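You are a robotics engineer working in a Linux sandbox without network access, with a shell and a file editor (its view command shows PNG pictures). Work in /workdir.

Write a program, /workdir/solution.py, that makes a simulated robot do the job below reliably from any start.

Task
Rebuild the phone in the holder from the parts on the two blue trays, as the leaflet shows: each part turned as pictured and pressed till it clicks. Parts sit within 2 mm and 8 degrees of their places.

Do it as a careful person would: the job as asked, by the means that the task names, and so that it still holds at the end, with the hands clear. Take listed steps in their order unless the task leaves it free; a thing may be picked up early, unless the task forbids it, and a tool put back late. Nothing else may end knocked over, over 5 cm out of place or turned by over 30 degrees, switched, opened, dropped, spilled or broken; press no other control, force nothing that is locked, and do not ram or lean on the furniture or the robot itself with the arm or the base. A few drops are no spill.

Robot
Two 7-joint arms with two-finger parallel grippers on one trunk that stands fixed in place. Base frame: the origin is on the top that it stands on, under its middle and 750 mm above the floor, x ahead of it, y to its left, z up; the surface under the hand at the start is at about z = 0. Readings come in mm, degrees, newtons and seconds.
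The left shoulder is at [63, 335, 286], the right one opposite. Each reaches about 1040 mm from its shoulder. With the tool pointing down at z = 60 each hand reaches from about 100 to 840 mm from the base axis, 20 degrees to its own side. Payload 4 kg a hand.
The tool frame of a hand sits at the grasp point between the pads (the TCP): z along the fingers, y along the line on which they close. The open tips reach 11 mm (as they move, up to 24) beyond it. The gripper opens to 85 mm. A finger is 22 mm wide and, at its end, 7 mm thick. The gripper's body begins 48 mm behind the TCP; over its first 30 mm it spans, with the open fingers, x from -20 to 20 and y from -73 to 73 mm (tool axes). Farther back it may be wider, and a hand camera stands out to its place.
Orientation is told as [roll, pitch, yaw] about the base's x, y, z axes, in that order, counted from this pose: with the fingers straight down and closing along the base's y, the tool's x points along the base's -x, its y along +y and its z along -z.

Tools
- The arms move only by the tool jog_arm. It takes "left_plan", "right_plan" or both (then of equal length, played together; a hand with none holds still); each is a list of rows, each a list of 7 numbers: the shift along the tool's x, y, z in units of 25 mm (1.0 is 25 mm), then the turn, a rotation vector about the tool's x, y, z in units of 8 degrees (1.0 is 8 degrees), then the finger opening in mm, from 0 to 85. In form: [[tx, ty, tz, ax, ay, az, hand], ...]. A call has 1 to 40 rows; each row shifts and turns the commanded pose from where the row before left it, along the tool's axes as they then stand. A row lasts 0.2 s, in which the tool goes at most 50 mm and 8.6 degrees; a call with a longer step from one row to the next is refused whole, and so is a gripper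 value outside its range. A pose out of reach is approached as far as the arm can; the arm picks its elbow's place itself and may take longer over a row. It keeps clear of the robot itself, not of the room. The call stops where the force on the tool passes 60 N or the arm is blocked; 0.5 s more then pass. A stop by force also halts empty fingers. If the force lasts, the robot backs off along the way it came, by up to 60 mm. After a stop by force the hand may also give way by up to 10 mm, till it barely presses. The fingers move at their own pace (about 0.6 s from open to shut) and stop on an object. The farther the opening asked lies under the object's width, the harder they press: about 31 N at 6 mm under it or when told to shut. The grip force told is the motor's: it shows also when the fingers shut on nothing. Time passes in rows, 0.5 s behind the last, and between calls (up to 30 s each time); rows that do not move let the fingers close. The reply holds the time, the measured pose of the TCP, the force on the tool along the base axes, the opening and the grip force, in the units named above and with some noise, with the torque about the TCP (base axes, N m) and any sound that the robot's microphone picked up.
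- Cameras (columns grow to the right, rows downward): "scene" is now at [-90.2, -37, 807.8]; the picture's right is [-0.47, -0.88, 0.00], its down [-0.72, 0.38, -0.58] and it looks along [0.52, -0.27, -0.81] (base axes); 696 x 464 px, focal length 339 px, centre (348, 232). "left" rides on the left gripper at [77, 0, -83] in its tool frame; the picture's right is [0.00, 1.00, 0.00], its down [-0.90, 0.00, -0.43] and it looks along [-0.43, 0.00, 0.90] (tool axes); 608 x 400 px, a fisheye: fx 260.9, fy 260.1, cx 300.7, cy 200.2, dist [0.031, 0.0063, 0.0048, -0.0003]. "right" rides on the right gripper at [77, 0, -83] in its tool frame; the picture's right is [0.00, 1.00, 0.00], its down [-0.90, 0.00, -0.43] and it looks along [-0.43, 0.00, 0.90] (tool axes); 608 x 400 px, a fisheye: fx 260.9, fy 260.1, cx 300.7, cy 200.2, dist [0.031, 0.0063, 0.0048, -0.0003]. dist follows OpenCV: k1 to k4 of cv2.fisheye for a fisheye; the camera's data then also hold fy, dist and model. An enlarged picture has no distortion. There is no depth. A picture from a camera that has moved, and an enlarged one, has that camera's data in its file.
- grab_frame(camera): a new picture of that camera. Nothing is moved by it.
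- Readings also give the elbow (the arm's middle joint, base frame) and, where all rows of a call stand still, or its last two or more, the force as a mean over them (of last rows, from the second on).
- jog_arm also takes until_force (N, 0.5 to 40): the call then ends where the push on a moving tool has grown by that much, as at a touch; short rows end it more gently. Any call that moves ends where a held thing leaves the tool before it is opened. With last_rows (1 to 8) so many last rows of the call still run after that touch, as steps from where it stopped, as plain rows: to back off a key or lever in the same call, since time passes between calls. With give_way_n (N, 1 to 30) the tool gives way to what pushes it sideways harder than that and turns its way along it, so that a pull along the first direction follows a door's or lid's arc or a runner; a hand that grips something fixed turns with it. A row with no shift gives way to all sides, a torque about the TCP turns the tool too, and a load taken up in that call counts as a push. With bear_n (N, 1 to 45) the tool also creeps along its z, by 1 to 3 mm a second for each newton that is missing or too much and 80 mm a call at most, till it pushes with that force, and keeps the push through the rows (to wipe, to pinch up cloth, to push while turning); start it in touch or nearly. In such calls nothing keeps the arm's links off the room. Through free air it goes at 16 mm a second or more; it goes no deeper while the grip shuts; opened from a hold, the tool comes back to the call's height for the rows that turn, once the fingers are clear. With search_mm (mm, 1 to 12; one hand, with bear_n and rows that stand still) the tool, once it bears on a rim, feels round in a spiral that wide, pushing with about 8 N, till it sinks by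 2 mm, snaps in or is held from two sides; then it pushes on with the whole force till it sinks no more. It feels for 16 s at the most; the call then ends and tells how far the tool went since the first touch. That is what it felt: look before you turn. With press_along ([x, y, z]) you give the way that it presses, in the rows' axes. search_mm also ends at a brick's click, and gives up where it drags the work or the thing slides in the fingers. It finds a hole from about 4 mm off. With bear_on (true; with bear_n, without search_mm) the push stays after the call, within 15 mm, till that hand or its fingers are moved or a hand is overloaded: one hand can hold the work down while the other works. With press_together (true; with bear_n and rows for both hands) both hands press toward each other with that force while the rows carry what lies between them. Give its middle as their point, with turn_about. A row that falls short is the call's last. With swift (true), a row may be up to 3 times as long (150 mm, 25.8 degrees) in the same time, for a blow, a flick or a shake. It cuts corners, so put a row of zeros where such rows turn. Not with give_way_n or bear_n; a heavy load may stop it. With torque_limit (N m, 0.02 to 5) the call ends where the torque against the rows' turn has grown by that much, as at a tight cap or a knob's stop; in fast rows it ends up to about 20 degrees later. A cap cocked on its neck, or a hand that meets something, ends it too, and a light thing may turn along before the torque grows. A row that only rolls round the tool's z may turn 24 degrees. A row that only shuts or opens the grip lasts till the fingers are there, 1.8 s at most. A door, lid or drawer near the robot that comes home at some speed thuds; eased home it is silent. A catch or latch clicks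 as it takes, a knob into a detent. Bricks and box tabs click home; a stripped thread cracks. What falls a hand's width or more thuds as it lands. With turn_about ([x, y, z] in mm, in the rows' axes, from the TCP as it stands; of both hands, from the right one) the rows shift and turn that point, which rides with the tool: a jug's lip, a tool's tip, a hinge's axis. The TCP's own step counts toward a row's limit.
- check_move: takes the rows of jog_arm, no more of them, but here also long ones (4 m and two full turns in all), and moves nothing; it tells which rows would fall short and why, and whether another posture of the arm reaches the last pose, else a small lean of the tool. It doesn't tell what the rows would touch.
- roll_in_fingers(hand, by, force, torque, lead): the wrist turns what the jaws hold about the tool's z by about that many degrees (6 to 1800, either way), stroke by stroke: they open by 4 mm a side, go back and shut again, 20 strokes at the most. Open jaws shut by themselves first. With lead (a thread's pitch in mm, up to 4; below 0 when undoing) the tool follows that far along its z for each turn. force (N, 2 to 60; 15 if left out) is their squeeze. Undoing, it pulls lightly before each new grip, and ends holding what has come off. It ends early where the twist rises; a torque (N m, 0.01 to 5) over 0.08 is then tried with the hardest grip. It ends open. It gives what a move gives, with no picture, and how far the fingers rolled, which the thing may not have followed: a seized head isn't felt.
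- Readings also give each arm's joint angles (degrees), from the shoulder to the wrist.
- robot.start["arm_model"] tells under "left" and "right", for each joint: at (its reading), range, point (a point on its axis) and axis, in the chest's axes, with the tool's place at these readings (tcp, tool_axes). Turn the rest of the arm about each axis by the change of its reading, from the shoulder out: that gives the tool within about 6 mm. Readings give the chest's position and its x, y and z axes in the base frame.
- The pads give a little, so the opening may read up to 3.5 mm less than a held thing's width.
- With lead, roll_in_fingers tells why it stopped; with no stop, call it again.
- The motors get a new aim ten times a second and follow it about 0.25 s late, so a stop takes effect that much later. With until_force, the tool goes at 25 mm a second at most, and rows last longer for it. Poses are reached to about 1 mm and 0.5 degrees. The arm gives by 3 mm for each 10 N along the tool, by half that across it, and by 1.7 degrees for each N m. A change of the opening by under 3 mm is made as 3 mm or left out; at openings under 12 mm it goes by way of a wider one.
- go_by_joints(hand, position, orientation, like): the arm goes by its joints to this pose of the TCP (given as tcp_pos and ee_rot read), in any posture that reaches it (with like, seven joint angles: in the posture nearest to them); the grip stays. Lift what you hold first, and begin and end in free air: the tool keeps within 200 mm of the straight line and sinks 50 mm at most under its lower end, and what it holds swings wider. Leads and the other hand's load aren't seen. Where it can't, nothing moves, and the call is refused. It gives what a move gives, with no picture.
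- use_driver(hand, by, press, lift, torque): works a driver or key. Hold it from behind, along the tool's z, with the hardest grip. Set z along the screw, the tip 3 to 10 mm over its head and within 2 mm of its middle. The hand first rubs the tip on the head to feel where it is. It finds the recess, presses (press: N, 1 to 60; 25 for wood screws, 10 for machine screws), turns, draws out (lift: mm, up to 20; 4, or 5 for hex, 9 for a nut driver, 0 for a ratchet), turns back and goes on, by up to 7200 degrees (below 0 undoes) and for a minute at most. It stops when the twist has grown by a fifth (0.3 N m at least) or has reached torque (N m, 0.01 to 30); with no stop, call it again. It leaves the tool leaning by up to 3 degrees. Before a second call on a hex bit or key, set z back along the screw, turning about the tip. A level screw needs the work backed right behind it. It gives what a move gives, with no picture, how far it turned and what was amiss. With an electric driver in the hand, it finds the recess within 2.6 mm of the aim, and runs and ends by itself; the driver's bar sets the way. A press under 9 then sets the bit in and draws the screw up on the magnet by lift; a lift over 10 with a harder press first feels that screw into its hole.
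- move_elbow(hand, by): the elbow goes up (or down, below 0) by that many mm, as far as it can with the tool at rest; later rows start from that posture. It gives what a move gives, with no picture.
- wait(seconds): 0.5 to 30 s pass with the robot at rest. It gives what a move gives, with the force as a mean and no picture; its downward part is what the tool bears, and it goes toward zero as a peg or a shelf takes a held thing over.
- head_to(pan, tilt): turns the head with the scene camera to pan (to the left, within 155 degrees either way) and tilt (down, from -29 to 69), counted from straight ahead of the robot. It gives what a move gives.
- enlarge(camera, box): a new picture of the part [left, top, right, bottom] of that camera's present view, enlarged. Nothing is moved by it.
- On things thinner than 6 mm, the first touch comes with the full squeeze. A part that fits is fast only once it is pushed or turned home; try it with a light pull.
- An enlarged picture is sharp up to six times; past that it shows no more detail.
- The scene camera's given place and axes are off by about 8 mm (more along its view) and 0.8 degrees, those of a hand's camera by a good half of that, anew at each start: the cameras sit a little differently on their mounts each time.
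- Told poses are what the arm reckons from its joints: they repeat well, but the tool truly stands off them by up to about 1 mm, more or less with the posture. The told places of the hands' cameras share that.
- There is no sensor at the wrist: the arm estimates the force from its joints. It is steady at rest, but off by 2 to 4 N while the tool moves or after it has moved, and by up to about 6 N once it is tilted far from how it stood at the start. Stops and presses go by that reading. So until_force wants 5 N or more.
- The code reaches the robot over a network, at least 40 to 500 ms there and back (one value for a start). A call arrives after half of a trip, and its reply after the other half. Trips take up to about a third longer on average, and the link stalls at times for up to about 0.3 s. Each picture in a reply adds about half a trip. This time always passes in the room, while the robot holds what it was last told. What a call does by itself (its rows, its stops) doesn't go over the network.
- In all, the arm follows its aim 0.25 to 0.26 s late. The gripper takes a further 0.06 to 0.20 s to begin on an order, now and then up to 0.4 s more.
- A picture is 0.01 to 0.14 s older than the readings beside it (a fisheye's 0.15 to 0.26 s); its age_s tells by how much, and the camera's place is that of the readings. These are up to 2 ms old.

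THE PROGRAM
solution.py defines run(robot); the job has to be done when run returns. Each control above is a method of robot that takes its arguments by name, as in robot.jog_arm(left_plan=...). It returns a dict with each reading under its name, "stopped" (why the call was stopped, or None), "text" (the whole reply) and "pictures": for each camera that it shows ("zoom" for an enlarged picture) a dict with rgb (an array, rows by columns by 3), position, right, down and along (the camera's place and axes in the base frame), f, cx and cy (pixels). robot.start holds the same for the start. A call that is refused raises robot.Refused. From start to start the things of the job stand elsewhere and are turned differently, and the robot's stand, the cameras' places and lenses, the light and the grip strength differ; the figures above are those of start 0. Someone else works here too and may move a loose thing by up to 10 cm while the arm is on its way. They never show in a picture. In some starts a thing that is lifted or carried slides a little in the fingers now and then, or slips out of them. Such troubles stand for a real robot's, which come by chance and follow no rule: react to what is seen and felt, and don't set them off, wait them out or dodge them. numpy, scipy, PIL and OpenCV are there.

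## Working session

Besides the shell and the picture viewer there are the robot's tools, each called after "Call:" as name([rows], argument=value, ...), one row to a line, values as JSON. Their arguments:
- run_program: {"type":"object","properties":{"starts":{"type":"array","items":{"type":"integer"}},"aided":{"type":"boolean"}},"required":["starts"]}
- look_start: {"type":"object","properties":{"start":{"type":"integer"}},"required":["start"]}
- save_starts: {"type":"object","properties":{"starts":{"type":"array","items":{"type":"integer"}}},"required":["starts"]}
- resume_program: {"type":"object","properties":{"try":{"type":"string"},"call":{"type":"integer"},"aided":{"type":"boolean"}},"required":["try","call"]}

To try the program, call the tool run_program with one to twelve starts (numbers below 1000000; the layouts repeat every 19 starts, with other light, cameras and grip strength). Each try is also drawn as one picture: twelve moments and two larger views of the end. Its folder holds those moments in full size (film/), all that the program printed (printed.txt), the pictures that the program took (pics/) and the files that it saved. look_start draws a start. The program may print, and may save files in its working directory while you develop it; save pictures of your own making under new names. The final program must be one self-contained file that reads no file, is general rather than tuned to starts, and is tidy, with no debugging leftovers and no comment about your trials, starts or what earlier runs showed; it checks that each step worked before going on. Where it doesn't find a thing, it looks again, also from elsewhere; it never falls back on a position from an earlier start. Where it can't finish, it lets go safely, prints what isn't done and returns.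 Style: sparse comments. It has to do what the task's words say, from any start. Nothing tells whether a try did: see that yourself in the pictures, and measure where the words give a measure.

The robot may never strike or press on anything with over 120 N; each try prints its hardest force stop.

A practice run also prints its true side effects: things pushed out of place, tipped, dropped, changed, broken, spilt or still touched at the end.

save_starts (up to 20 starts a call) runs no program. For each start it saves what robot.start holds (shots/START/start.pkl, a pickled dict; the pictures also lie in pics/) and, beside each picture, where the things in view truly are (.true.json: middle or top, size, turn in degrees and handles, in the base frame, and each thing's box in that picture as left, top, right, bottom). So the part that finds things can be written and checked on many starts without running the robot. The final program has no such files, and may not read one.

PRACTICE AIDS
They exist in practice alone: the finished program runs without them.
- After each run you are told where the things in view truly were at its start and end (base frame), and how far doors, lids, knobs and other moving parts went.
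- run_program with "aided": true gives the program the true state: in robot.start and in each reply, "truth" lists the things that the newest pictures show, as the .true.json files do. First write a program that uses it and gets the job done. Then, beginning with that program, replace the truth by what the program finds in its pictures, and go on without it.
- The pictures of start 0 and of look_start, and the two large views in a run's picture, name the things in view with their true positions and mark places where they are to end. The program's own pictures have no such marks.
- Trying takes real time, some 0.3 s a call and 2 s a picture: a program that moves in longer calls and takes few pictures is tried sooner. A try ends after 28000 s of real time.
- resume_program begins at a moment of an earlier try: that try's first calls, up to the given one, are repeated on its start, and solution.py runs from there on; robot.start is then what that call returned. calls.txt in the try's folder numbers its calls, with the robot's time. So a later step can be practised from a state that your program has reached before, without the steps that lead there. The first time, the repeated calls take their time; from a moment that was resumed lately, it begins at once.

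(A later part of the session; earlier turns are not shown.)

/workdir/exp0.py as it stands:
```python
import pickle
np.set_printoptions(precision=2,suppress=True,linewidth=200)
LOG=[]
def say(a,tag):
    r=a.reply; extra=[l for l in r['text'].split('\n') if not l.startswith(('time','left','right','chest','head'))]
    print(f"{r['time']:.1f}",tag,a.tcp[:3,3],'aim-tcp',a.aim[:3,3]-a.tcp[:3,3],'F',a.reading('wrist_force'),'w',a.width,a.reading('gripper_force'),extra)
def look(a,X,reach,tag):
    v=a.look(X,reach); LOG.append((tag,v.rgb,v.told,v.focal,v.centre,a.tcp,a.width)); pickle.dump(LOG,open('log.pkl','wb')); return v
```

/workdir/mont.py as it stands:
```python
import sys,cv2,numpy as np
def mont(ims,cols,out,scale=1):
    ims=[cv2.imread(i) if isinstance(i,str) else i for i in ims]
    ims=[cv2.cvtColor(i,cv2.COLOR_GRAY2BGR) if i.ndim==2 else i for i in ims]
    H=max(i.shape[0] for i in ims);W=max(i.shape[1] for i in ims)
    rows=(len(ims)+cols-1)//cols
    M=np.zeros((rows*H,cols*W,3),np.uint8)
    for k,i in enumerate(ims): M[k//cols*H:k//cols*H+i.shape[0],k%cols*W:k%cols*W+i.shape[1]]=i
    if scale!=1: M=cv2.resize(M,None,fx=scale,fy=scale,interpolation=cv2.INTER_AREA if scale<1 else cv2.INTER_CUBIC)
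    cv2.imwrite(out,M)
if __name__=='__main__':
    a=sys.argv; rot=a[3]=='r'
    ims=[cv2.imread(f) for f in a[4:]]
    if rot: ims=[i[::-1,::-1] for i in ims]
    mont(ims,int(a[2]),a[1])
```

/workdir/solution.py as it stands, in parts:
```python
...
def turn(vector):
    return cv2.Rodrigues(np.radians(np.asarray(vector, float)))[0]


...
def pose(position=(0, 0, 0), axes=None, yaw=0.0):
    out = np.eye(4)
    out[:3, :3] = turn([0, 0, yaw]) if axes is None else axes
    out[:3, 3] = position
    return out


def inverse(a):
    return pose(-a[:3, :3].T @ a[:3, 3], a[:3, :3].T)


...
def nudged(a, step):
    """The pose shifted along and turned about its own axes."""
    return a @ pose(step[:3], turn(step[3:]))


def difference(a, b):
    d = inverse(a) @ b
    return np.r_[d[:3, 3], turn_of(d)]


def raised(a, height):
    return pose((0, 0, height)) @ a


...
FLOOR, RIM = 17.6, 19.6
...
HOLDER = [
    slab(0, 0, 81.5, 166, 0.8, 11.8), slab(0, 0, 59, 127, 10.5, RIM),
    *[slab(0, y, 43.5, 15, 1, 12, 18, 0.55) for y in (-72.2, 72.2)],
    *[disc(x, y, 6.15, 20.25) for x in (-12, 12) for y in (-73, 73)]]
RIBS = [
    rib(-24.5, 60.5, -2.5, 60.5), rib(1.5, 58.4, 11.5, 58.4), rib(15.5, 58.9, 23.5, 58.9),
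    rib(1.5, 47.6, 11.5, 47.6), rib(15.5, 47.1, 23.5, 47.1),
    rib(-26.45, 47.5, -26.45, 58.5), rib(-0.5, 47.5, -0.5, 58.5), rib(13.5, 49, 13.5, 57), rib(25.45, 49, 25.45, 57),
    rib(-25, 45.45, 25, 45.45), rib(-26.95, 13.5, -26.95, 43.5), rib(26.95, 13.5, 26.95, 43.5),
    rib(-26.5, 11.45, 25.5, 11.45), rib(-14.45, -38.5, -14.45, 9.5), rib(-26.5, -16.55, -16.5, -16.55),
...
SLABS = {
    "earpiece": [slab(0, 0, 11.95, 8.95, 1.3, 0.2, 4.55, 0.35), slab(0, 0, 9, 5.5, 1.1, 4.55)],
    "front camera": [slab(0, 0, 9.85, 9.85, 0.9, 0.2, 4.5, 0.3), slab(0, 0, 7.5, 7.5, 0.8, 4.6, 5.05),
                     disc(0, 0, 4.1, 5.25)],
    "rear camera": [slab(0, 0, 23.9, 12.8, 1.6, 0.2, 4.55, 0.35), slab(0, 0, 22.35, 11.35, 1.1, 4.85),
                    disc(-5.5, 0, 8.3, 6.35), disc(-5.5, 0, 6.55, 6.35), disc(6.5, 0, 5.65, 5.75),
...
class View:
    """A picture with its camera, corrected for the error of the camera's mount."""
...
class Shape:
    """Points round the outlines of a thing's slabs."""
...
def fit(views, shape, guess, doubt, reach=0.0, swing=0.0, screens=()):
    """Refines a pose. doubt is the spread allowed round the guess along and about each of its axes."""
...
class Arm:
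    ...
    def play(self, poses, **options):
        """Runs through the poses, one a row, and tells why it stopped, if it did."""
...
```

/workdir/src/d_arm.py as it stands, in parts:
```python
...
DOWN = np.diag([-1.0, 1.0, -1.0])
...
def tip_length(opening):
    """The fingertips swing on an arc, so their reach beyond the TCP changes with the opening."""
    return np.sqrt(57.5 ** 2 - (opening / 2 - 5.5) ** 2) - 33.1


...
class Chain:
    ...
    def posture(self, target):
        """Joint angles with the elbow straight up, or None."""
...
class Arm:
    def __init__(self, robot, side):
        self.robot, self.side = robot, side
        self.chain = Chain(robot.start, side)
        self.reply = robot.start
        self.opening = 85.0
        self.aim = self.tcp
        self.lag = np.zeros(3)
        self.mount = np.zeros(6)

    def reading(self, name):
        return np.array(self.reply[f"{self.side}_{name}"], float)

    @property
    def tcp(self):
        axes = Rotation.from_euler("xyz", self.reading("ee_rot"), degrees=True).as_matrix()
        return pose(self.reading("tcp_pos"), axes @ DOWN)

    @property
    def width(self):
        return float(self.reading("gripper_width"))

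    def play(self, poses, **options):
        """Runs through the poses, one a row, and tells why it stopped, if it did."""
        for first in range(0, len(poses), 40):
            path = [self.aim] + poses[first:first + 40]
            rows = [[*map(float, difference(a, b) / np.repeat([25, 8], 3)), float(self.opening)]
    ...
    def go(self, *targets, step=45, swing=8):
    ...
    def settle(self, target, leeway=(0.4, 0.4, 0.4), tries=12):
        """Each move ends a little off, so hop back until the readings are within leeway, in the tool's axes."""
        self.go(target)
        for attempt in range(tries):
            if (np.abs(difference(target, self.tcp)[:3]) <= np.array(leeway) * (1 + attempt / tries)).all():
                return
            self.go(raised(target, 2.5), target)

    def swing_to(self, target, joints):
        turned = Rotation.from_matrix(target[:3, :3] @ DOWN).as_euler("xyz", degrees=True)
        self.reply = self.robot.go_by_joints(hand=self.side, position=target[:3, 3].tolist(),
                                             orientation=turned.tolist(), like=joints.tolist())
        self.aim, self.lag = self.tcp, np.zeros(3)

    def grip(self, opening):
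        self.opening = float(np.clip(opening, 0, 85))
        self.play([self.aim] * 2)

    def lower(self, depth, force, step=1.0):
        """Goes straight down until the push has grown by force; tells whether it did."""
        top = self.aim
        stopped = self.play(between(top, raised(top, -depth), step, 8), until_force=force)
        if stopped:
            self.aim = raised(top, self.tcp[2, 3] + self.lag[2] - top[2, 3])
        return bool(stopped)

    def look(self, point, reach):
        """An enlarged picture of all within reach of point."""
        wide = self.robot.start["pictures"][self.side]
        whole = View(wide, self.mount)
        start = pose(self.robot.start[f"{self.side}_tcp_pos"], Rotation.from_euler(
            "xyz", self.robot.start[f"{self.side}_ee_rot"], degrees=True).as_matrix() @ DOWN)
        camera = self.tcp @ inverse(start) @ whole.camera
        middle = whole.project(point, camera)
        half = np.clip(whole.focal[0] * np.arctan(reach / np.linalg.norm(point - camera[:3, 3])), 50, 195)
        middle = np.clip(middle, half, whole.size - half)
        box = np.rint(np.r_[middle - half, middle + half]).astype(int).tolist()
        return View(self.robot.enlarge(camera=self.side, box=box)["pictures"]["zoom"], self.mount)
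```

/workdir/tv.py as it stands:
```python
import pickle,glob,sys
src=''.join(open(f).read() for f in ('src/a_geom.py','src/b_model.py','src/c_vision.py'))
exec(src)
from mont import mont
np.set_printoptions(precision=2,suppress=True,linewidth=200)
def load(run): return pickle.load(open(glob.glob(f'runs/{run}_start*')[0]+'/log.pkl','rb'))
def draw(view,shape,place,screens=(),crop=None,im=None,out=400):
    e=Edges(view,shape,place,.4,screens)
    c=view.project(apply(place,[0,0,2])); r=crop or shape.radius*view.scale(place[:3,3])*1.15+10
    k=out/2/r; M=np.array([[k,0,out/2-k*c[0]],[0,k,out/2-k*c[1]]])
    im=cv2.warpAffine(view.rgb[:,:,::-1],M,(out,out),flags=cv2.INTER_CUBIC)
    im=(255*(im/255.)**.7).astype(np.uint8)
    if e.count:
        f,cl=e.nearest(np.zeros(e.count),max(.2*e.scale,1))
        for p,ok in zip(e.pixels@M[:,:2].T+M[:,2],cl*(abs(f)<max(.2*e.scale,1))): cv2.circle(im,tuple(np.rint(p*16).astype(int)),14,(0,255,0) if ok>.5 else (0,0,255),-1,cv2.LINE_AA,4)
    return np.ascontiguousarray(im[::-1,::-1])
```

```bash
cd /workdir && cat runs/013*/printed.txt
```

```text
21.4 top [352.4 159.1  41. ] aim-tcp [-0.6 -0.2  0. ] F [-2.8 -0.4  0.7] w 0.0 24.0 ["stopped in row 11 (right hand): the force on the tool changed by as much as was asked; the commanded pose now lies on the row's line, as far along as the tool got"]
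16.86364791498326
34.9 ask 7.5 depth 2.64 [351.9 158.3  39. ] aim-tcp [-0.53  0.84  0.28] F [-1.8  0.6 -0.5] w 9.4 23.2 []
36.1    wait [351.9 158.3  39. ] aim-tcp [-0.53  0.84  0.28] F [-1.7  0.5 -0.4] w 9.0 23.1 []
46.1 ask 7.5 depth 1.94 [352.2 159.5  40.4] aim-tcp [-0.85 -0.34 -0.63] F [-1.3 -0.8  0.6] w 8.6 0.2 []
47.2    wait [352.2 159.4  40.3] aim-tcp [-0.85 -0.25 -0.53] F [-1.2 -0.6  0.6] w 8.6 0.3 []
54.7 ask 7.5 depth 1.94 [351.6 159.1  41.2] aim-tcp [-0.43 -0.12 -1.1 ] F [-0.1  0.9  3. ] w 6.2 0.1 []
55.8    wait [351.6 159.1  41.2] aim-tcp [-0.43 -0.12 -1.1 ] F [-0.2  0.9  3.1] w 6.2 0.1 []
60.9 ask 7.5 depth 1.54 [351.6 159.2  41. ] aim-tcp [-0.34 -0.28 -0.56] F [-1.1  0.9  0.4] w 7.0 0.1 []
62.1    wait [351.6 159.2  41. ] aim-tcp [-0.34 -0.28 -0.56] F [-0.9  1.3  0.6] w 7.0 0.1 []
70.8 ask 7.5 depth 1.04 [351.6 158.8  41.4] aim-tcp [-0.08  0.21 -0.86] F [0.6 0.8 1.9] w 6.2 0.0 []
71.9    wait [351.5 158.7  41.4] aim-tcp [ 0.02  0.31 -0.86] F [0.6 1.  2. ] w 6.2 0.0 []
78.1 ask 7.5 depth 0.84 [351.5 158.9  41.3] aim-tcp [ 0.2   0.17 -0.56] F [-0.4 -0.3  0.6] w 6.6 0.3 []
79.2    wait [351.6 158.9  41.3] aim-tcp [ 0.1   0.17 -0.56] F [-0.2 -0.4  0.5] w 6.6 0.1 []
90.7 ask 2 depth 2.54 [352.1 158.9  39.5] aim-tcp [-0.39  0.18 -0.39] F [-0.3  1.   0.6] w 9.0 26.1 []
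91.8    wait [352.1 158.9  39.5] aim-tcp [-0.39  0.18 -0.39] F [-0.4  1.   0.6] w 9.0 25.6 []
98.3 ask 2 depth 2.04 [352.1 159.1  41.2] aim-tcp [-0.45 -0.02 -1.61] F [-1.  -1.2  4.5] w 0.0 0.0 []
99.5    wait [352.3 159.2  41.1] aim-tcp [-0.65 -0.12 -1.51] F [-1.   0.   4.3] w 0.0 18.0 []
111.2 ask 2 depth 1.74 [351.9 159.2  41. ] aim-tcp [-0.59 -0.04 -0.98] F [0.3 1.1 2.9] w 0.0 23.5 []
112.4    wait [351.9 159.2  41. ] aim-tcp [-0.59 -0.04 -0.98] F [0.4 1.1 2.8] w 0.0 23.8 []
116.8 ask 2 depth 1.54 [351.7 159.1  41. ] aim-tcp [-0.45  0.04 -0.69] F [-0.9  0.3  3.1] w 0.0 24.0 []
118.0    wait [351.7 159.1  41. ] aim-tcp [-0.45  0.04 -0.69] F [-0.8  0.3  3.2] w 0.0 24.2 []
128.0 ask 2 depth 1.24 [351.8 159.4  41.3] aim-tcp [-0.22 -0.18 -0.73] F [0.4 1.2 1.7] w 1.2 0.2 []
129.1    wait [351.8 159.4  41.4] aim-tcp [-0.22 -0.18 -0.83] F [-0.6 -0.6  4.5] w 0.8 0.0 []
146.7 ask 2 depth 0.94 [352.1 159.3  41.4] aim-tcp [-0.54 -0.22 -0.46] F [-0.1 -1.8  3.3] w 2.0 0.0 []
147.9    wait [351.9 158.9  41.5] aim-tcp [-0.34  0.18 -0.56] F [-0.5  0.   0.4] w 1.6 0.1 []
```

```bash
cd /workdir
cat > exp.py <<'E'
P={'earpiece':((351.8,158.9,-84),90,9,4.55),'front camera':((358.2,99.3,-84),90,10,4.5),'rear camera':((345.4,220.5,-84),90,13,4.55),
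   'shield can':((289.9,214.9,-84),90,15,2.4),'charging board':((296.1,153.1,-84),0,30.5,2),'loudspeaker':((302.5,93.5,-84),90,17,5),
   'sim reader':((234.2,208.5,-84),0,12,3.4),'vibration motor':((240.5,147,-84),0,11,4),'port bracket':((247.1,87,-84),0,30,5),
   'main board':((287.6,-195,-93),0,52,2.05),'slim battery':((290.3,-271.9,-93),0,40,5.1),'flex strip':((200,-266.9,-93),0,12,3.4),
   'board cover':((203.5,-190.3,-93),0,51,5),'teal back cover':((241.9,-350.5,-93),0,60,6)}
def run(robot):
    L=Arm(robot,'left'); a=Arm(robot,'right'); a.mount=np.array([1.92,-2.65,-4.65,.12,-.12,.29]); L.mount=np.array([-2.82,-5.22,.01,-.09,.28,-.04])
    L.go(pose((400,480,283),DOWN))
    for n,((x,y,yaw),axis,w,top) in P.items():
        if n=='main board':
            a.go(raised(a.aim,100)); t=pose((430,-400,330),turn([0,0,180])@DOWN); a.swing_to(t,a.chain.posture(t)); a=L
        S=Shape(SLABS[n],.5); part=pose((x,y,13.2),yaw=yaw); best=None
        for flip in (0,180):
            hold=pose((0,0,top-2.8+tip_length(w)),turn([0,0,axis+90+flip])@DOWN)
            q=a.chain.posture(raised(part@hold,60))
            if q is not None and (best is None or abs(q[6])<best[0]): best=abs(q[6]),hold,q
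        _,hold,q=best
        a.opening=w+7
        a.go(raised(a.aim,max(0,100-a.aim[2,3])))
        a.swing_to(raised(part@hold,60),q)
        a.go(raised(part@hold,15))
        v=look(a,part[:3,3],S.radius+8,n+' hover'); s=fit([v],S,part,[3,3,.01,.01,.01,3],3,3); print(n,q,'seen',difference(part,s.place),s.share); part=s.place
        a.go(raised(part@hold,-4)); a.lower(14,6); floor=a.tcp[2,3]-tip_length(a.width); print('  floor',floor,a.reading('wrist_force'),a.width)
        a.go(raised(part@hold,14)); a.grip(0); a.lower(18,6); print('  top over floor',a.tcp[2,3]-tip_length(0)-floor,a.reading('wrist_force'))
        a.opening=w+7; a.go(raised(part@hold,14)); a.grip(w+7)
        for d in np.arange(3.2,.5,-.3):
            t=part@hold; t[2,3]=floor+8+top-d+tip_length(w)
            a.settle(t,(.6,.6,.15)); z=a.tcp[2,3]
            a.grip(w-7); f=float(a.reading('gripper_force')); print(f'  tip over floor {z-tip_length(w)-floor:.2f} depth {floor+8+top-z+tip_length(w):.2f} rose {a.tcp[2,3]-z:.2f} w {a.width} f {f}')
            if d>3: look(a,part[:3,3],S.radius+8,n+' shut')
            ok=f>10 and a.width>w-2
            a.grip(w+7)
            if not ok: break
        a.go(raised(a.aim,30))
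E
cat src/[a-d]_*.py exp0.py exp.py > solution.py
```

```text
(no output)
```

Call:
run_program(starts=[11])

```text
start 11: the program ran to its end; ended at 672 s after 480 calls; force stops 0; side effects: none; picture: runs/014_start11/film.png
truly, at the start (base frame, mm): rear camera middle [345.0, 220.0, 16.0], turned -84.0 degrees; earpiece middle [352.0, 158.0, 15.0], turned -84.0 degrees; front camera middle [358.0, 98.0, 16.0], turned -84.0 degrees; main board middle [287.0, -196.0, 15.0], turned -93.0 degrees; shield can middle [289.0, 214.0, 14.0], turned -84.0 degrees; charging board middle [294.0, 152.0, 16.0], turned -84.0 degrees; loudspeaker middle [302.0, 92.0, 16.0], turned -84.0 degrees; sim reader middle [234.0, 208.0, 15.0], turned -84.0 degrees; vibration motor middle [240.0, 146.0, 15.0], turned -84.0 degrees; slim battery middle [289.0, -273.0, 16.0], turned -93.0 degrees; flex strip middle [199.0, -268.0, 15.0], turned -93.0 degrees; board cover middle [203.0, -191.0, 15.0], turned -93.0 degrees; port bracket middle [247.0, 86.0, 15.0], turned -84.0 degrees; teal back cover middle [241.0, -352.0, 16.0], turned -93.0 degrees; phone leaflet middle [548.0, -155.0, 133.0], turned -85.0 degrees; thumb nut middle [386.0, 296.0, 14.0], turned -90.0 degrees
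truly, at the end (base frame, mm): rear camera middle [348.0, 219.0, 17.0], turned -85.0 degrees; earpiece middle [355.0, 158.0, 16.0], turned -85.0 degrees; front camera middle [368.0, 99.0, 11.0], turned -85.0 degrees; main board middle [287.0, -204.0, 15.0], turned -92.0 degrees; shield can middle [296.0, 215.0, 17.0], turned -86.0 degrees; charging board middle [296.0, 163.0, 18.0], turned -81.0 degrees; loudspeaker middle [307.0, 95.0, 18.0], turned -85.0 degrees; sim reader middle [237.0, 218.0, 15.0], turned 5.0 degrees; vibration motor middle [244.0, 132.0, 2.0], turned -75.0 degrees; slim battery middle [289.0, -272.0, 16.0], turned -93.0 degrees; flex strip middle [200.0, -274.0, 11.0], turned 104.0 degrees; board cover middle [204.0, -191.0, 15.0], turned -93.0 degrees; port bracket middle [252.0, 79.0, 20.0], turned -85.0 degrees; teal back cover middle [241.0, -348.0, 16.0], turned -93.0 degrees; large blue kitting tray middle [241.0, -273.0, 9.0], turned -93.0 degrees; phone leaflet middle [548.0, -155.0, 133.0], turned -85.0 degrees
3.1] 36.7
  top over floor 14.009410466669543 [-1.   1.2  2.5]
  tip over floor 9.84 depth 3.16 rose 0.30 w 23.0 f 0.4
main board [ 66.48  47.02   0.    75.75  -0.    57.23 -63.45] seen [ 0.65  0.94  0.   -0.    0.   -0.04] 0.7123112369708401
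  floor 5.5173639991232335 [-3.1  1.9  1.3] 59.3
  top over floor 9.54628391586003 [-1.4 -0.7  0.7]
  tip over floor 6.86 depth 3.19 rose 0.30 w 51.9 f 20.4
  tip over floor 7.16 depth 2.89 rose 0.00 w 51.9 f 20.5
  tip over floor 7.46 depth 2.59 rose 0.20 w 51.9 f 20.8
  tip over floor 7.66 depth 2.39 rose 0.20 w 51.9 f 21.0
  tip over floor 7.96 depth 2.09 rose 1.40 w 45.6 f 0.5
slim battery [ 68.99  56.4    0.    54.33   0.    69.27 -65.96] seen [ 1.06  0.55  0.   -0.   -0.    0.47] 0.5752888666301789
  floor 5.589817464991 [0.1 1.4 0.1] 47.6
  top over floor 12.67383044999226 [-2.   1.5  1.9]
  tip over floor 9.97 depth 3.13 rose 0.20 w 40.2 f 23.2
  tip over floor 10.07 depth 3.03 rose 0.10 w 40.2 f 23.4
  tip over floor 10.57 depth 2.53 rose 0.10 w 40.2 f 23.1
  tip over floor 10.67 depth 2.43 rose 0.00 w 40.2 f 23.3
  tip over floor 11.07 depth 2.03 rose 1.80 w 33.1 f 0.1
flex strip [ 76.72  51.84   0.    64.24  -0.    63.92 -73.69] seen [ 1.81  1.03 -0.    0.   -0.    0.12] 0.8370764497459552
  floor 5.542807774438611 [0.  1.4 3.1] 19.1
  top over floor 10.520840140544653 [-0.5 -0.4  2.6]
  tip over floor 8.06 depth 3.34 rose -0.10 w 11.7 f 19.9
  tip over floor 8.56 depth 2.84 rose 0.10 w 11.7 f 20.2
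  tip over floor 8.66 depth 2.74 rose 0.00 w 12.1 f 22.6
  tip over floor 9.26 depth 2.14 rose 1.20 w 4.3 f 0.0
board cover [ 74.48  43.09   0.    83.52  -0.    53.39 -71.46] seen [ 1.52  1.58  0.    0.   -0.    0.06] 0.8744780009074771
  floor 5.434099835866473 [-1.  -0.4  0.8] 58.5
  top over floor 11.52954807911679 [-1.7  0.6  1. ]
  tip over floor 9.96 depth 3.04 rose -0.10 w 51.1 f 23.7
  tip over floor 10.06 depth 2.94 rose 0.20 w 51.1 f 23.9
  tip over floor 10.26 depth 2.74 rose 0.10 w 50.7 f 20.3
  tip over floor 10.56 depth 2.44 rose 0.10 w 50.7 f 23.0
  tip over floor 10.86 depth 2.14 rose 1.80 w 44.9 f 0.0
teal back cover [ 74.97  68.66   0.    27.59   0.    83.74 -71.94] seen [ 1.51  1.05 -0.    0.    0.    0.24] 0.5211454470001563
  floor 5.518191925610353 [-1.3  0.7  1.4] 67.5
  top over floor 13.94545598937291 [-1.   1.   2.1]
  tip over floor 10.76 depth 3.24 rose 0.20 w 60.1 f 20.1
  tip over floor 10.96 depth 3.04 rose 0.10 w 60.1 f 20.2
  tip over floor 11.46 depth 2.54 rose 3.40 w 50.7 f 0.0
```

```bash
cd /workdir; cat runs/014*/printed.txt
```

```text
earpiece [59.02 46.13  0.   76.34  0.   57.54 36.95] seen [-0.13 -0.19  0.   -0.   -0.    0.11] 0.9583172674573203
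  floor 5.054373534619714 [-0.2  2.5  1.4] 16.0
  top over floor 12.109274380363544 [-0.4  0.2  1.5]
  tip over floor 9.45 depth 3.10 rose -0.30 w 9.0 f 25.6
  tip over floor 9.55 depth 3.00 rose 0.00 w 9.0 f 25.9
  tip over floor 9.95 depth 2.60 rose 0.10 w 9.0 f 19.7
  tip over floor 10.15 depth 2.40 rose 1.40 w 0.0 f 24.0
front camera [55.06 40.93  0.   87.42  0.   51.65 40.92] seen [0.09 0.09 0.   0.   0.   0.14] 0.8865745437902017
  floor 4.954373534619716 [-1.8  0.3  1.6] 16.0
  top over floor 12.509274380363546 [-0.8  1.1  2.2]
  tip over floor 9.45 depth 3.05 rose -0.10 w 10.1 f 22.7
  tip over floor 9.45 depth 3.05 rose 0.00 w 10.1 f 22.7
  tip over floor 10.05 depth 2.45 rose -0.10 w 10.1 f 22.9
  tip over floor 10.15 depth 2.35 rose 0.10 w 10.1 f 23.2
  tip over floor 10.65 depth 1.85 rose 0.20 w 10.1 f 22.5
  tip over floor 10.75 depth 1.75 rose 1.30 w 1.6 f 0.1
rear camera [62.47 52.68  0.   62.18  0.   65.14 33.51] seen [-0.07 -0.26  0.   -0.   -0.    0.52] 0.7458863345092157
  floor 5.17245426498706 [-1.8  1.1  2.1] 19.9
  top over floor 13.491193649996198 [0.3 0.9 2.8]
  tip over floor 9.54 depth 3.01 rose 0.10 w 12.9 f 25.8
  tip over floor 9.54 depth 3.01 rose 0.00 w 12.9 f 25.7
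  tip over floor 10.14 depth 2.41 rose -0.10 w 13.3 f 26.0
  tip over floor 10.34 depth 2.21 rose 0.10 w 12.9 f 25.7
  tip over floor 10.54 depth 2.01 rose 0.10 w 13.3 f 25.8
  tip over floor 10.94 depth 1.61 rose 0.10 w 13.3 f 25.9
  tip over floor 11.04 depth 1.51 rose 0.00 w 13.3 f 25.3
  tip over floor 11.34 depth 1.21 rose 1.90 w 5.1 f 0.3
shield can [66.99 49.03  0.   70.53  0.   60.44 28.98] seen [ 0.4  -0.19  0.   -0.   -0.    0.23] 0.817897425930993
  floor 5.39326962673011 [-1.8 -0.7  1.2] 22.6
  top over floor 9.770378288253148 [-1.3  0.9  1.4]
  tip over floor 7.24 depth 3.16 rose 0.00 w 15.2 f 26.2
  tip over floor 7.64 depth 2.76 rose 1.60 w 7.4 f 0.0
charging board [ 63.8   42.83   0.    84.15   0.    53.02 -57.82] seen [-0.35  0.09  0.   -0.    0.    0.42] 0.8413229832871025
  floor 5.13563633882719 [-0.3  2.   1. ] 37.4
  top over floor 9.528011576156068 [0.1 0.1 1.9]
  tip over floor 6.70 depth 3.30 rose 0.10 w 30.4 f 20.2
  tip over floor 7.30 depth 2.70 rose 0.00 w 30.4 f 23.0
  tip over floor 7.30 depth 2.70 rose -0.10 w 30.4 f 23.3
  tip over floor 7.70 depth 2.30 rose 0.30 w 30.4 f 20.3
  tip over floor 8.00 depth 2.00 rose 0.30 w 23.8 f 0.7
loudspeaker [60.04 37.31  0.   94.94  0.   47.75 35.93] seen [ 0.45  0.15  0.   -0.   -0.    0.1 ] 0.7687916700756564
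  floor 5.057283928745569 [-2.1 -0.9  2.5] 23.8
  top over floor 13.106363986237689 [0.9 0.5 1.9]
  tip over floor 9.72 depth 3.28 rose -0.20 w 17.2 f 25.5
  tip over floor 10.22 depth 2.78 rose 0.00 w 17.2 f 26.0
  tip over floor 10.32 depth 2.68 rose -0.20 w 16.8 f 25.6
  tip over floor 10.82 depth 2.18 rose 0.20 w 16.8 f 19.3
  tip over floor 11.02 depth 1.98 rose 1.70 w 9.8 f 0.3
sim reader [ 71.93  45.86   0.    77.14   0.    57.   -65.96] seen [-0.21 -0.34  0.   -0.   -0.    0.26] 0.7359190610129802
  floor 4.942807774438609 [-0.3  1.   2.1] 19.1
  top over floor 11.020840140544653 [-0.8 -0.9  1.5]
  tip over floor 8.06 depth 3.34 rose 0.00 w 12.1 f 21.4
  tip over floor 8.56 depth 2.84 rose 0.00 w 12.1 f 22.7
  tip over floor 8.66 depth 2.74 rose 0.00 w 12.1 f 22.9
  tip over floor 9.26 depth 2.14 rose 1.70 w 4.3 f 0.2
vibration motor [ 69.12  39.66   0.    90.22   0.    50.12 -63.14] seen [-0.3   0.36  0.   -0.    0.   -0.39] 0.9508154240824003
  floor 4.963426286032696 [-0.3  0.7  0.8] 16.4
  top over floor 11.800221628950563 [-0.7  0.3  1.8]
  tip over floor 8.64 depth 3.36 rose -0.10 w 11.3 f 20.2
  tip over floor 8.94 depth 3.06 rose 0.20 w 10.9 f 20.8
  tip over floor 9.34 depth 2.66 rose -0.10 w 11.3 f 20.6
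  tip over floor 9.74 depth 2.26 rose -0.10 w 10.9 f 20.3
  tip over floor 9.94 depth 2.06 rose 1.50 w 3.5 f 0.1
port bracket [ 65.66  34.32   0.   101.37   0.    44.31 -59.69] seen [ 0.31 -0.3   0.   -0.   -0.    1.65] 0.568960452342534
  floor 8.95423744831372 [-1.1 -2.3  3.1] 36.7
  top over floor 14.009410466669543 [-1.   1.2  2.5]
  tip over floor 9.84 depth 3.16 rose 0.30 w 23.0 f 0.4
main board [ 66.48  47.02   0.    75.75  -0.    57.23 -63.45] seen [ 0.65  0.94  0.   -0.    0.   -0.04] 0.7123112369708401
  floor 5.5173639991232335 [-3.1  1.9  1.3] 59.3
  top over floor 9.54628391586003 [-1.4 -0.7  0.7]
  tip over floor 6.86 depth 3.19 rose 0.30 w 51.9 f 20.4
  tip over floor 7.16 depth 2.89 rose 0.00 w 51.9 f 20.5
  tip over floor 7.46 depth 2.59 rose 0.20 w 51.9 f 20.8
  tip over floor 7.66 depth 2.39 rose 0.20 w 51.9 f 21.0
  tip over floor 7.96 depth 2.09 rose 1.40 w 45.6 f 0.5
slim battery [ 68.99  56.4    0.    54.33   0.    69.27 -65.96] seen [ 1.06  0.55  0.   -0.   -0.    0.47] 0.5752888666301789
  floor 5.589817464991 [0.1 1.4 0.1] 47.6
  top over floor 12.67383044999226 [-2.   1.5  1.9]
  tip over floor 9.97 depth 3.13 rose 0.20 w 40.2 f 23.2
  tip over floor 10.07 depth 3.03 rose 0.10 w 40.2 f 23.4
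  tip over floor 10.57 depth 2.53 rose 0.10 w 40.2 f 23.1
  tip over floor 10.67 depth 2.43 rose 0.00 w 40.2 f 23.3
  tip over floor 11.07 depth 2.03 rose 1.80 w 33.1 f 0.1
flex strip [ 76.72  51.84   0.    64.24  -0.    63.92 -73.69] seen [ 1.81  1.03 -0.    0.   -0.    0.12] 0.8370764497459552
  floor 5.542807774438611 [0.  1.4 3.1] 19.1
  top over floor 10.520840140544653 [-0.5 -0.4  2.6]
  tip over floor 8.06 depth 3.34 rose -0.10 w 11.7 f 19.9
  tip over floor 8.56 depth 2.84 rose 0.10 w 11.7 f 20.2
  tip over floor 8.66 depth 2.74 rose 0.00 w 12.1 f 22.6
  tip over floor 9.26 depth 2.14 rose 1.20 w 4.3 f 0.0
board cover [ 74.48  43.09   0.    83.52  -0.    53.39 -71.46] seen [ 1.52  1.58  0.    0.   -0.    0.06] 0.8744780009074771
  floor 5.434099835866473 [-1.  -0.4  0.8] 58.5
  top over floor 11.52954807911679 [-1.7  0.6  1. ]
  tip over floor 9.96 depth 3.04 rose -0.10 w 51.1 f 23.7
  tip over floor 10.06 depth 2.94 rose 0.20 w 51.1 f 23.9
  tip over floor 10.26 depth 2.74 rose 0.10 w 50.7 f 20.3
  tip over floor 10.56 depth 2.44 rose 0.10 w 50.7 f 23.0
  tip over floor 10.86 depth 2.14 rose 1.80 w 44.9 f 0.0
teal back cover [ 74.97  68.66   0.    27.59   0.    83.74 -71.94] seen [ 1.51  1.05 -0.    0.    0.    0.24] 0.5211454470001563
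  floor 5.518191925610353 [-1.3  0.7  1.4] 67.5
  top over floor 13.94545598937291 [-1.   1.   2.1]
  tip over floor 10.76 depth 3.24 rose 0.20 w 60.1 f 20.1
  tip over floor 10.96 depth 3.04 rose 0.10 w 60.1 f 20.2
  tip over floor 11.46 depth 2.54 rose 3.40 w 50.7 f 0.0
```

```bash
cd /workdir
cat > exp.py <<'E'
def run(robot):
    a=Arm(robot,'right'); a.mount=np.array([1.92,-2.65,-4.65,.12,-.12,.29]); a.opening=17
    a.aim=pose((-.47,.35,.67))@a.aim
    n='earpiece'; w=9; S=Shape(SLABS[n],.5); part=pose((351.8,158.9,13.2),yaw=-84); H=Shape(HOLDER+RIBS); phone=pose((298.5,-49.1,0),yaw=-90); seat=(6.5,53,FLOOR)
    hold=pose((351.8,158.9,5+9.35+24.39),a.aim[:3,:3])
    a.settle(hold,(.6,.6,.25)); a.grip(2); say(a,'shut')
    v=look(a,part[:3,3],S.radius+8,n+' shut'); s=fit([v],S,part,[3,3,.01,.01,.01,3],1,1); print('seen',difference(part,s.place),s.share)
    held=inverse(a.tcp)@s.place; hold=inverse(part)@hold
    goal=phone@pose(seat)
    a.go(raised(a.aim,25),raised(goal@inverse(held),20),raised(goal@inverse(held),6)); say(a,'over')
    v=look(a,goal[:3,3],S.radius+22,n+' over'); s=fit([v],S,a.tcp@held,[1,1,.01,.01,.01,2],1,1); print('in hand',difference(a.tcp@held,s.place),s.share)
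    held=inverse(a.tcp)@s.place
    f=fit([v],H,phone,[1,1,.01,.01,.01,.1],1,0,screens=[(S,s.place,1)]); print('phone',difference(phone,f.place),f.share,f.count)
    goal=f.place@pose(seat)
    a.go(raised(goal@inverse(held),3)); say(a,'near')
    a.lower(8,6); say(a,'touch'); print('part at',difference(goal,a.tcp@held))
    look(a,goal[:3,3],S.radius+22,n+' down')
    a.grip(w+4); say(a,'open')
    a.go(raised(a.aim,12)); a.grip(0)
    v=look(a,goal[:3,3],S.radius+22,n+' left')
    a.go(raised(goal@hold,7)); a.lower(12,6); say(a,'on top'); print('top',a.tcp[2,3]-tip_length(a.width))
    for k in range(11):
        a.play([raised(a.aim,-1.1)]+[raised(a.aim,-1.1)]*2); say(a,'push')
    a.opening=30; a.go(raised(a.aim,25)); say(a,'up')
    v=look(a,goal[:3,3],S.radius+22,n+' pressed'); s=fit([v],S,goal,[1,1,.01,.01,.01,2],1,1); print('lies',difference(goal,s.place),s.share)
E
cat src/[a-d]_*.py exp0.py exp.py > solution.py
```

```text
(no output)
```

Call:
resume_program(try="010_start11", call=8)

```text
start 11: the program crashed; ended at 19 s after 2 calls; force stops 0; side effects: rb ear is still touched; picture: runs/015_start11/film.png
truly, at the start (base frame, mm): rear camera middle [345.0, 220.0, 16.0], turned -84.0 degrees; earpiece middle [352.0, 158.0, 15.0], turned -84.0 degrees; front camera middle [358.0, 98.0, 16.0], turned -84.0 degrees; main board middle [287.0, -196.0, 15.0], turned -93.0 degrees; shield can middle [289.0, 214.0, 14.0], turned -84.0 degrees; charging board middle [294.0, 152.0, 16.0], turned -84.0 degrees; loudspeaker middle [302.0, 92.0, 16.0], turned -84.0 degrees; sim reader middle [234.0, 208.0, 15.0], turned -84.0 degrees; vibration motor middle [240.0, 146.0, 15.0], turned -84.0 degrees; slim battery middle [289.0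, -273.0, 16.0], turned -93.0 degrees; flex strip middle [199.0, -268.0, 15.0], turned -93.0 degrees; board cover middle [203.0, -191.0, 15.0], turned -93.0 degrees; port bracket middle [247.0, 86.0, 15.0], turned -84.0 degrees; teal back cover middle [241.0, -352.0, 16.0], turned -93.0 degrees; phone leaflet middle [548.0, -155.0, 133.0], turned -85.0 degrees; thumb nut middle [386.0, 296.0, 14.0], turned -90.0 degrees
truly, at the end (base frame, mm): rear camera middle [345.0, 220.0, 16.0], turned -84.0 degrees; earpiece middle [352.0, 159.0, 17.0], turned -84.0 degrees; front camera middle [358.0, 98.0, 16.0], turned -84.0 degrees; main board middle [287.0, -196.0, 15.0], turned -93.0 degrees; shield can middle [289.0, 214.0, 14.0], turned -84.0 degrees; charging board middle [294.0, 152.0, 16.0], turned -84.0 degrees; loudspeaker middle [302.0, 92.0, 16.0], turned -84.0 degrees; sim reader middle [234.0, 208.0, 15.0], turned -84.0 degrees; vibration motor middle [240.0, 146.0, 15.0], turned -84.0 degrees; slim battery middle [289.0, -273.0, 16.0], turned -93.0 degrees; flex strip middle [199.0, -268.0, 15.0], turned -93.0 degrees; board cover middle [203.0, -191.0, 15.0], turned -93.0 degrees; port bracket middle [247.0, 86.0, 15.0], turned -84.0 degrees; teal back cover middle [241.0, -352.0, 16.0], turned -93.0 degrees; small blue kitting tray middle [294.0, 152.0, 8.0], turned -84.0 degrees; thumb nut middle [329.0, 296.0, 14.0], turned -90.0 degrees
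18.5 shut [352.1 158.7  38.5] aim-tcp [-0.3   0.2   0.24] F [0.5 1.6 1.1] w 9.4 25.7 []
Traceback (most recent call last):
  File "solution.py", line 542, in run
    v=look(a,part[:3,3],S.radius+8,n+' shut'); s=fit([v],S,part,[3,3,.01,.01,.01,3],1,1); print('seen',difference(part,s.place),s.share)
  File "solution.py", line 535, in look
    v=a.look(X,reach); LOG.append((tag,v.rgb,v.told,v.focal,v.centre,a.tcp,a.width)); pickle.dump(LOG,open('log.pkl','wb')); return v
  File "solution.py", line 516, in look
    wide = self.robot.start["pictures"][self.side]
           ~~~~~~~~~~~~~~~~~~~~~~~~~~~~^^^^^^^^^^^
KeyError: 'right'
```

```bash
cd /workdir; cut -c1-260 runs/015*/printed.txt; python - <<'E'
import pickle,cv2,numpy as np,glob
from mont import mont
L=pickle.load(open(glob.glob('runs/015*')[0]+'/log.pkl','rb'))
mont([cv2.resize(np.ascontiguousarray(l[1][::-1,::-1,::-1]),(460,460),interpolation=cv2.INTER_AREA) for l in L],3,'tmp/a.png')
E
```

```text
18.5 shut [352.1 158.7  38.5] aim-tcp [-0.3   0.2   0.24] F [0.5 1.6 1.1] w 9.4 25.7 []
Traceback (most recent call last):
  File "solution.py", line 542, in run
    v=look(a,part[:3,3],S.radius+8,n+' shut'); s=fit([v],S,part,[3,3,.01,.01,.01,3],1,1); print('seen',difference(part,s.place),s.share)
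  File "solution.py", line 535, in look
    v=a.look(X,reach); LOG.append((tag,v.rgb,v.told,v.focal,v.centre,a.tcp,a.width)); pickle.dump(LOG,open('log.pkl','wb')); return v
  File "solution.py", line 516, in look
    wide = self.robot.start["pictures"][self.side]
           ~~~~~~~~~~~~~~~~~~~~~~~~~~~~^^^^^^^^^^^
KeyError: 'right'Traceback (most recent call last):
  File "<stdin>", line 3, in <module>
FileNotFoundError: [Errno 2] No such file or directory: 'runs/015_start11/log.pkl'
```

View /workdir/tmp/a.png

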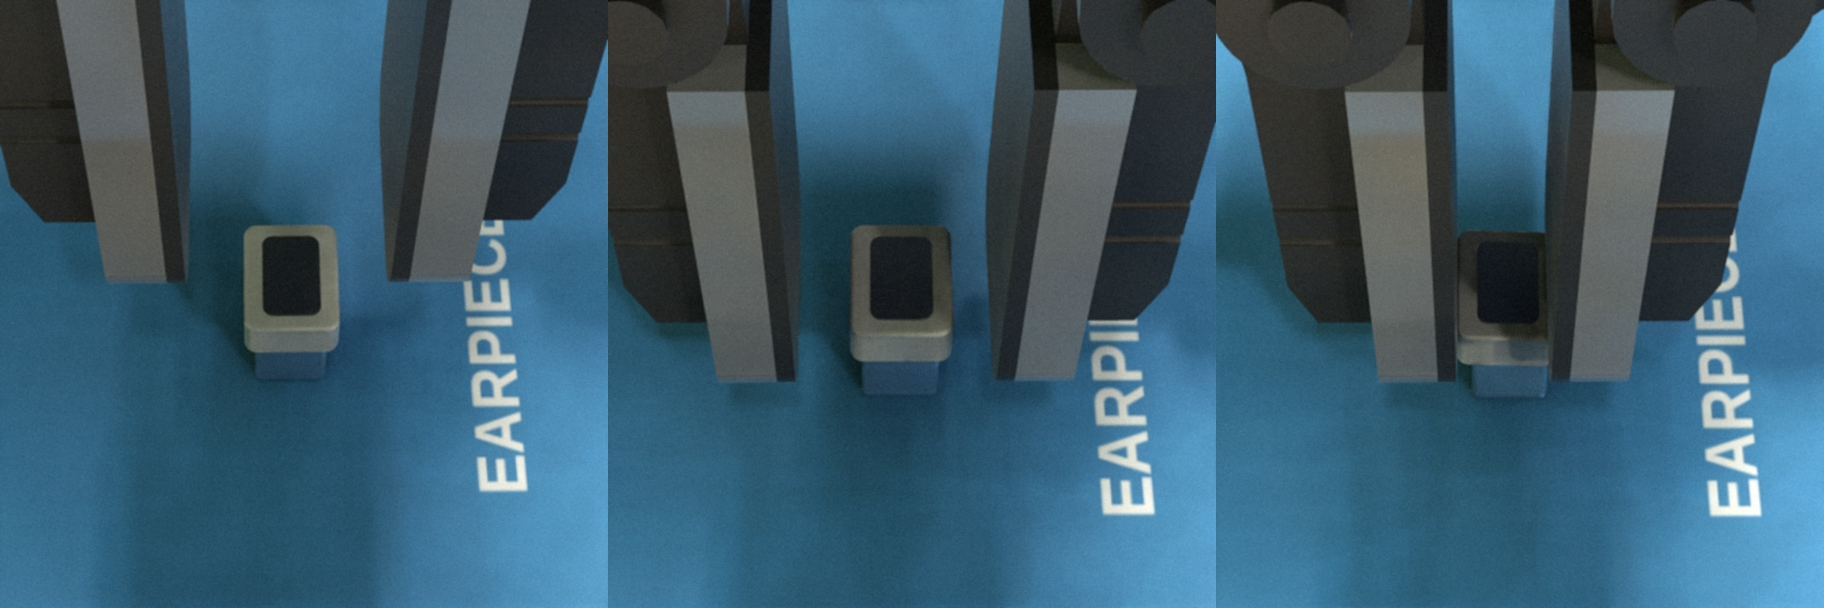

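```bash
cd /workdir && python - <<'E'
s=open('src/d_arm.py').read()
a=s.index('        wide = self.robot.start["pictures"]'); b=s.index('        middle = whole.project')
s=s[:a]+'''        whole, camera = self.whole, self.camera
'''+s[b:]
s=s.replace('''        self.mount = np.zeros(6)
''','''        self.mount = np.zeros(6)
        self.whole = View(robot.grab_frame(camera=side)["pictures"][side])
        self.told_mount = inverse(self.tcp) @ self.whole.told
''').replace('''    @property
    def width(''','''    @property
    def camera(self):
        return nudged(self.tcp @ self.told_mount, self.mount)

    @property
    def width(''')
open('src/d_arm.py','w').write(s)
E
cat > sh.py <<'E'
import pickle,cv2,numpy as np,glob,sys
from mont import mont
L=pickle.load(open(glob.glob(f'runs/{sys.argv[1]}*')[0]+'/log.pkl','rb'))
sel=[l for l in L if len(sys.argv)<4 or any(k in l[0] for k in sys.argv[3:])]; c=int(sys.argv[2]); s=1400//c; ims=[]
for l in sel:
    im=cv2.resize(np.ascontiguousarray(l[1][::-1,::-1,::-1]),(s,s),interpolation=cv2.INTER_AREA); im=(255*(im/255.)**.7).astype(np.uint8)
    cv2.putText(im,l[0],(4,14),0,.45,(0,255,255),1,cv2.LINE_AA); ims.append(im)
mont(ims,c,'tmp/a.png')
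E
cat src/[a-d]_*.py exp0.py exp.py > solution.py
```

```text
(no output)
```

Call:
resume_program(try="010_start11", call=8)

```text
start 11: the program ran to its end; ended at 51 s after 30 calls; force stops 0; side effects: none; picture: runs/016_start11/film.png
truly, at the start (base frame, mm): rear camera middle [345.0, 220.0, 16.0], turned -84.0 degrees; earpiece middle [352.0, 158.0, 15.0], turned -84.0 degrees; front camera middle [358.0, 98.0, 16.0], turned -84.0 degrees; main board middle [287.0, -196.0, 15.0], turned -93.0 degrees; shield can middle [289.0, 214.0, 14.0], turned -84.0 degrees; charging board middle [294.0, 152.0, 16.0], turned -84.0 degrees; loudspeaker middle [302.0, 92.0, 16.0], turned -84.0 degrees; sim reader middle [234.0, 208.0, 15.0], turned -84.0 degrees; vibration motor middle [240.0, 146.0, 15.0], turned -84.0 degrees; slim battery middle [289.0, -273.0, 16.0], turned -93.0 degrees; flex strip middle [199.0, -268.0, 15.0], turned -93.0 degrees; board cover middle [203.0, -191.0, 15.0], turned -93.0 degrees; port bracket middle [247.0, 86.0, 15.0], turned -84.0 degrees; teal back cover middle [241.0, -352.0, 16.0], turned -93.0 degrees; phone leaflet middle [548.0, -155.0, 133.0], turned -85.0 degrees; thumb nut middle [386.0, 296.0, 14.0], turned -90.0 degrees
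truly, at the end (base frame, mm): rear camera middle [345.0, 220.0, 16.0], turned -84.0 degrees; earpiece middle [351.0, -56.0, 19.0], turned -91.0 degrees; front camera middle [358.0, 98.0, 16.0], turned -84.0 degrees; main board middle [287.0, -196.0, 15.0], turned -93.0 degrees; shield can middle [289.0, 214.0, 14.0], turned -84.0 degrees; charging board middle [294.0, 152.0, 16.0], turned -84.0 degrees; loudspeaker middle [302.0, 92.0, 16.0], turned -84.0 degrees; sim reader middle [234.0, 208.0, 15.0], turned -84.0 degrees; vibration motor middle [240.0, 146.0, 15.0], turned -84.0 degrees; slim battery middle [289.0, -273.0, 16.0], turned -93.0 degrees; flex strip middle [199.0, -268.0, 15.0], turned -93.0 degrees; board cover middle [203.0, -191.0, 15.0], turned -93.0 degrees; port bracket middle [247.0, 86.0, 15.0], turned -84.0 degrees; teal back cover middle [241.0, -352.0, 16.0], turned -93.0 degrees; phone leaflet middle [548.0, -155.0, 133.0], turned -85.0 degrees; small blue kitting tray middle [294.0, 152.0, 8.0], turned -84.0 degrees
21.4 shut [351.9 158.5  38.9] aim-tcp [-0.22  0.37 -0.12] F [-1.5 -0.1  0.5] w 9.4 25.2 []
seen [ 0.69  0.21 -0.   -0.    0.    1.38] 0.5651315585938138
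24.0 over [351.2 -55.6  49.6] aim-tcp [ 0.01  0.33 -0.3 ] F [-0.3  0.4 -0.7] w 9.4 25.7 []
in hand [-0.29  0.15 -0.   -0.    0.    0.08] 0.6894422576589918
phone [-0.51 -0.36 -0.   -0.   -0.   -0.12] 0.5273695316682491 736
25.5 near [350.9 -55.2  46.6] aim-tcp [-0.19  0.08 -0.34] F [0.4 0.6 0.3] w 9.4 25.1 []
27.5 touch [350.6 -55.8  43.2] aim-tcp [ 0.11  0.68 -0.09] F [-0.9  0.2  1.7] w 9.4 25.2 ["stopped in row 7 (right hand): the force on the tool changed by as much as was asked; the commanded pose now lies on the row's line, as far along as the tool got"]
part at [ 0.64 -0.14 -0.1   0.2  -0.1   0.07]
29.1 open [350.3 -55.8  43.1] aim-tcp [0.41 0.68 0.01] F [-2.4 -1.   0.6] w 13.3 0.1 []
35.1 on top [350.8 -55.   46.7] aim-tcp [ 0.16 -0.11 -0.09] F [-1.   0.9  1.3] w 0.0 24.0 ["stopped in row 8 (right hand): the force on the tool changed by as much as was asked; the commanded pose now lies on the row's line, as far along as the tool got"]
top 22.563647914983264
36.4 push [351.  -54.9  46.7] aim-tcp [-0.04 -0.21 -1.19] F [-1.7  0.4  2.9] w 0.0 24.4 []
37.6 push [351.1 -55.   46.6] aim-tcp [-0.14 -0.11 -2.19] F [-1.8  1.1  4.7] w 0.0 23.6 []
38.9 push [351.3 -54.9  46.5] aim-tcp [-0.34 -0.21 -3.19] F [-2.5 -0.5  7.3] w 0.0 23.7 []
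40.2 push [351.2 -54.9  46.4] aim-tcp [-0.24 -0.21 -4.19] F [-2.7  0.5  9.2] w 0.0 24.4 []
41.5 push [351.2 -54.9  45.5] aim-tcp [-0.24 -0.21 -4.39] F [-2.5  1.4  8.7] w 0.0 24.2 ['heard: snap']
42.7 push [351.4 -54.6  45.5] aim-tcp [-0.44 -0.51 -5.49] F [-2.2  0.  11.3] w 0.0 23.5 []
44.0 push [351.5 -54.5  45.5] aim-tcp [-0.54 -0.61 -6.59] F [-2.3  0.2 14.3] w 0.0 23.2 []
45.3 push [351.7 -54.3  45.5] aim-tcp [-0.74 -0.81 -7.69] F [-3.2  0.3 16.9] w 0.0 24.3 []
46.5 push [352.3 -53.7  45.5] aim-tcp [-1.34 -1.41 -8.79] F [-2.9 -0.6 19.5] w 0.0 24.7 []
47.8 push [352.5 -53.5  45.4] aim-tcp [-1.54 -1.61 -9.79] F [-2.7 -0.4 25.7] w 0.0 23.9 []
49.1 push [352.7 -53.4  45.4] aim-tcp [ -1.74  -1.71 -10.89] F [-2.6 -0.5 22.8] w 0.0 24.0 []
50.2 up [350.2 -55.4  59.2] aim-tcp [0.65 0.37 0.21] F [-1.6  0.4 -0.7] w 30.0 0.1 []
lies [-0.04  0.07  0.    0.   -0.   -1.17] 0.844231771323383
```

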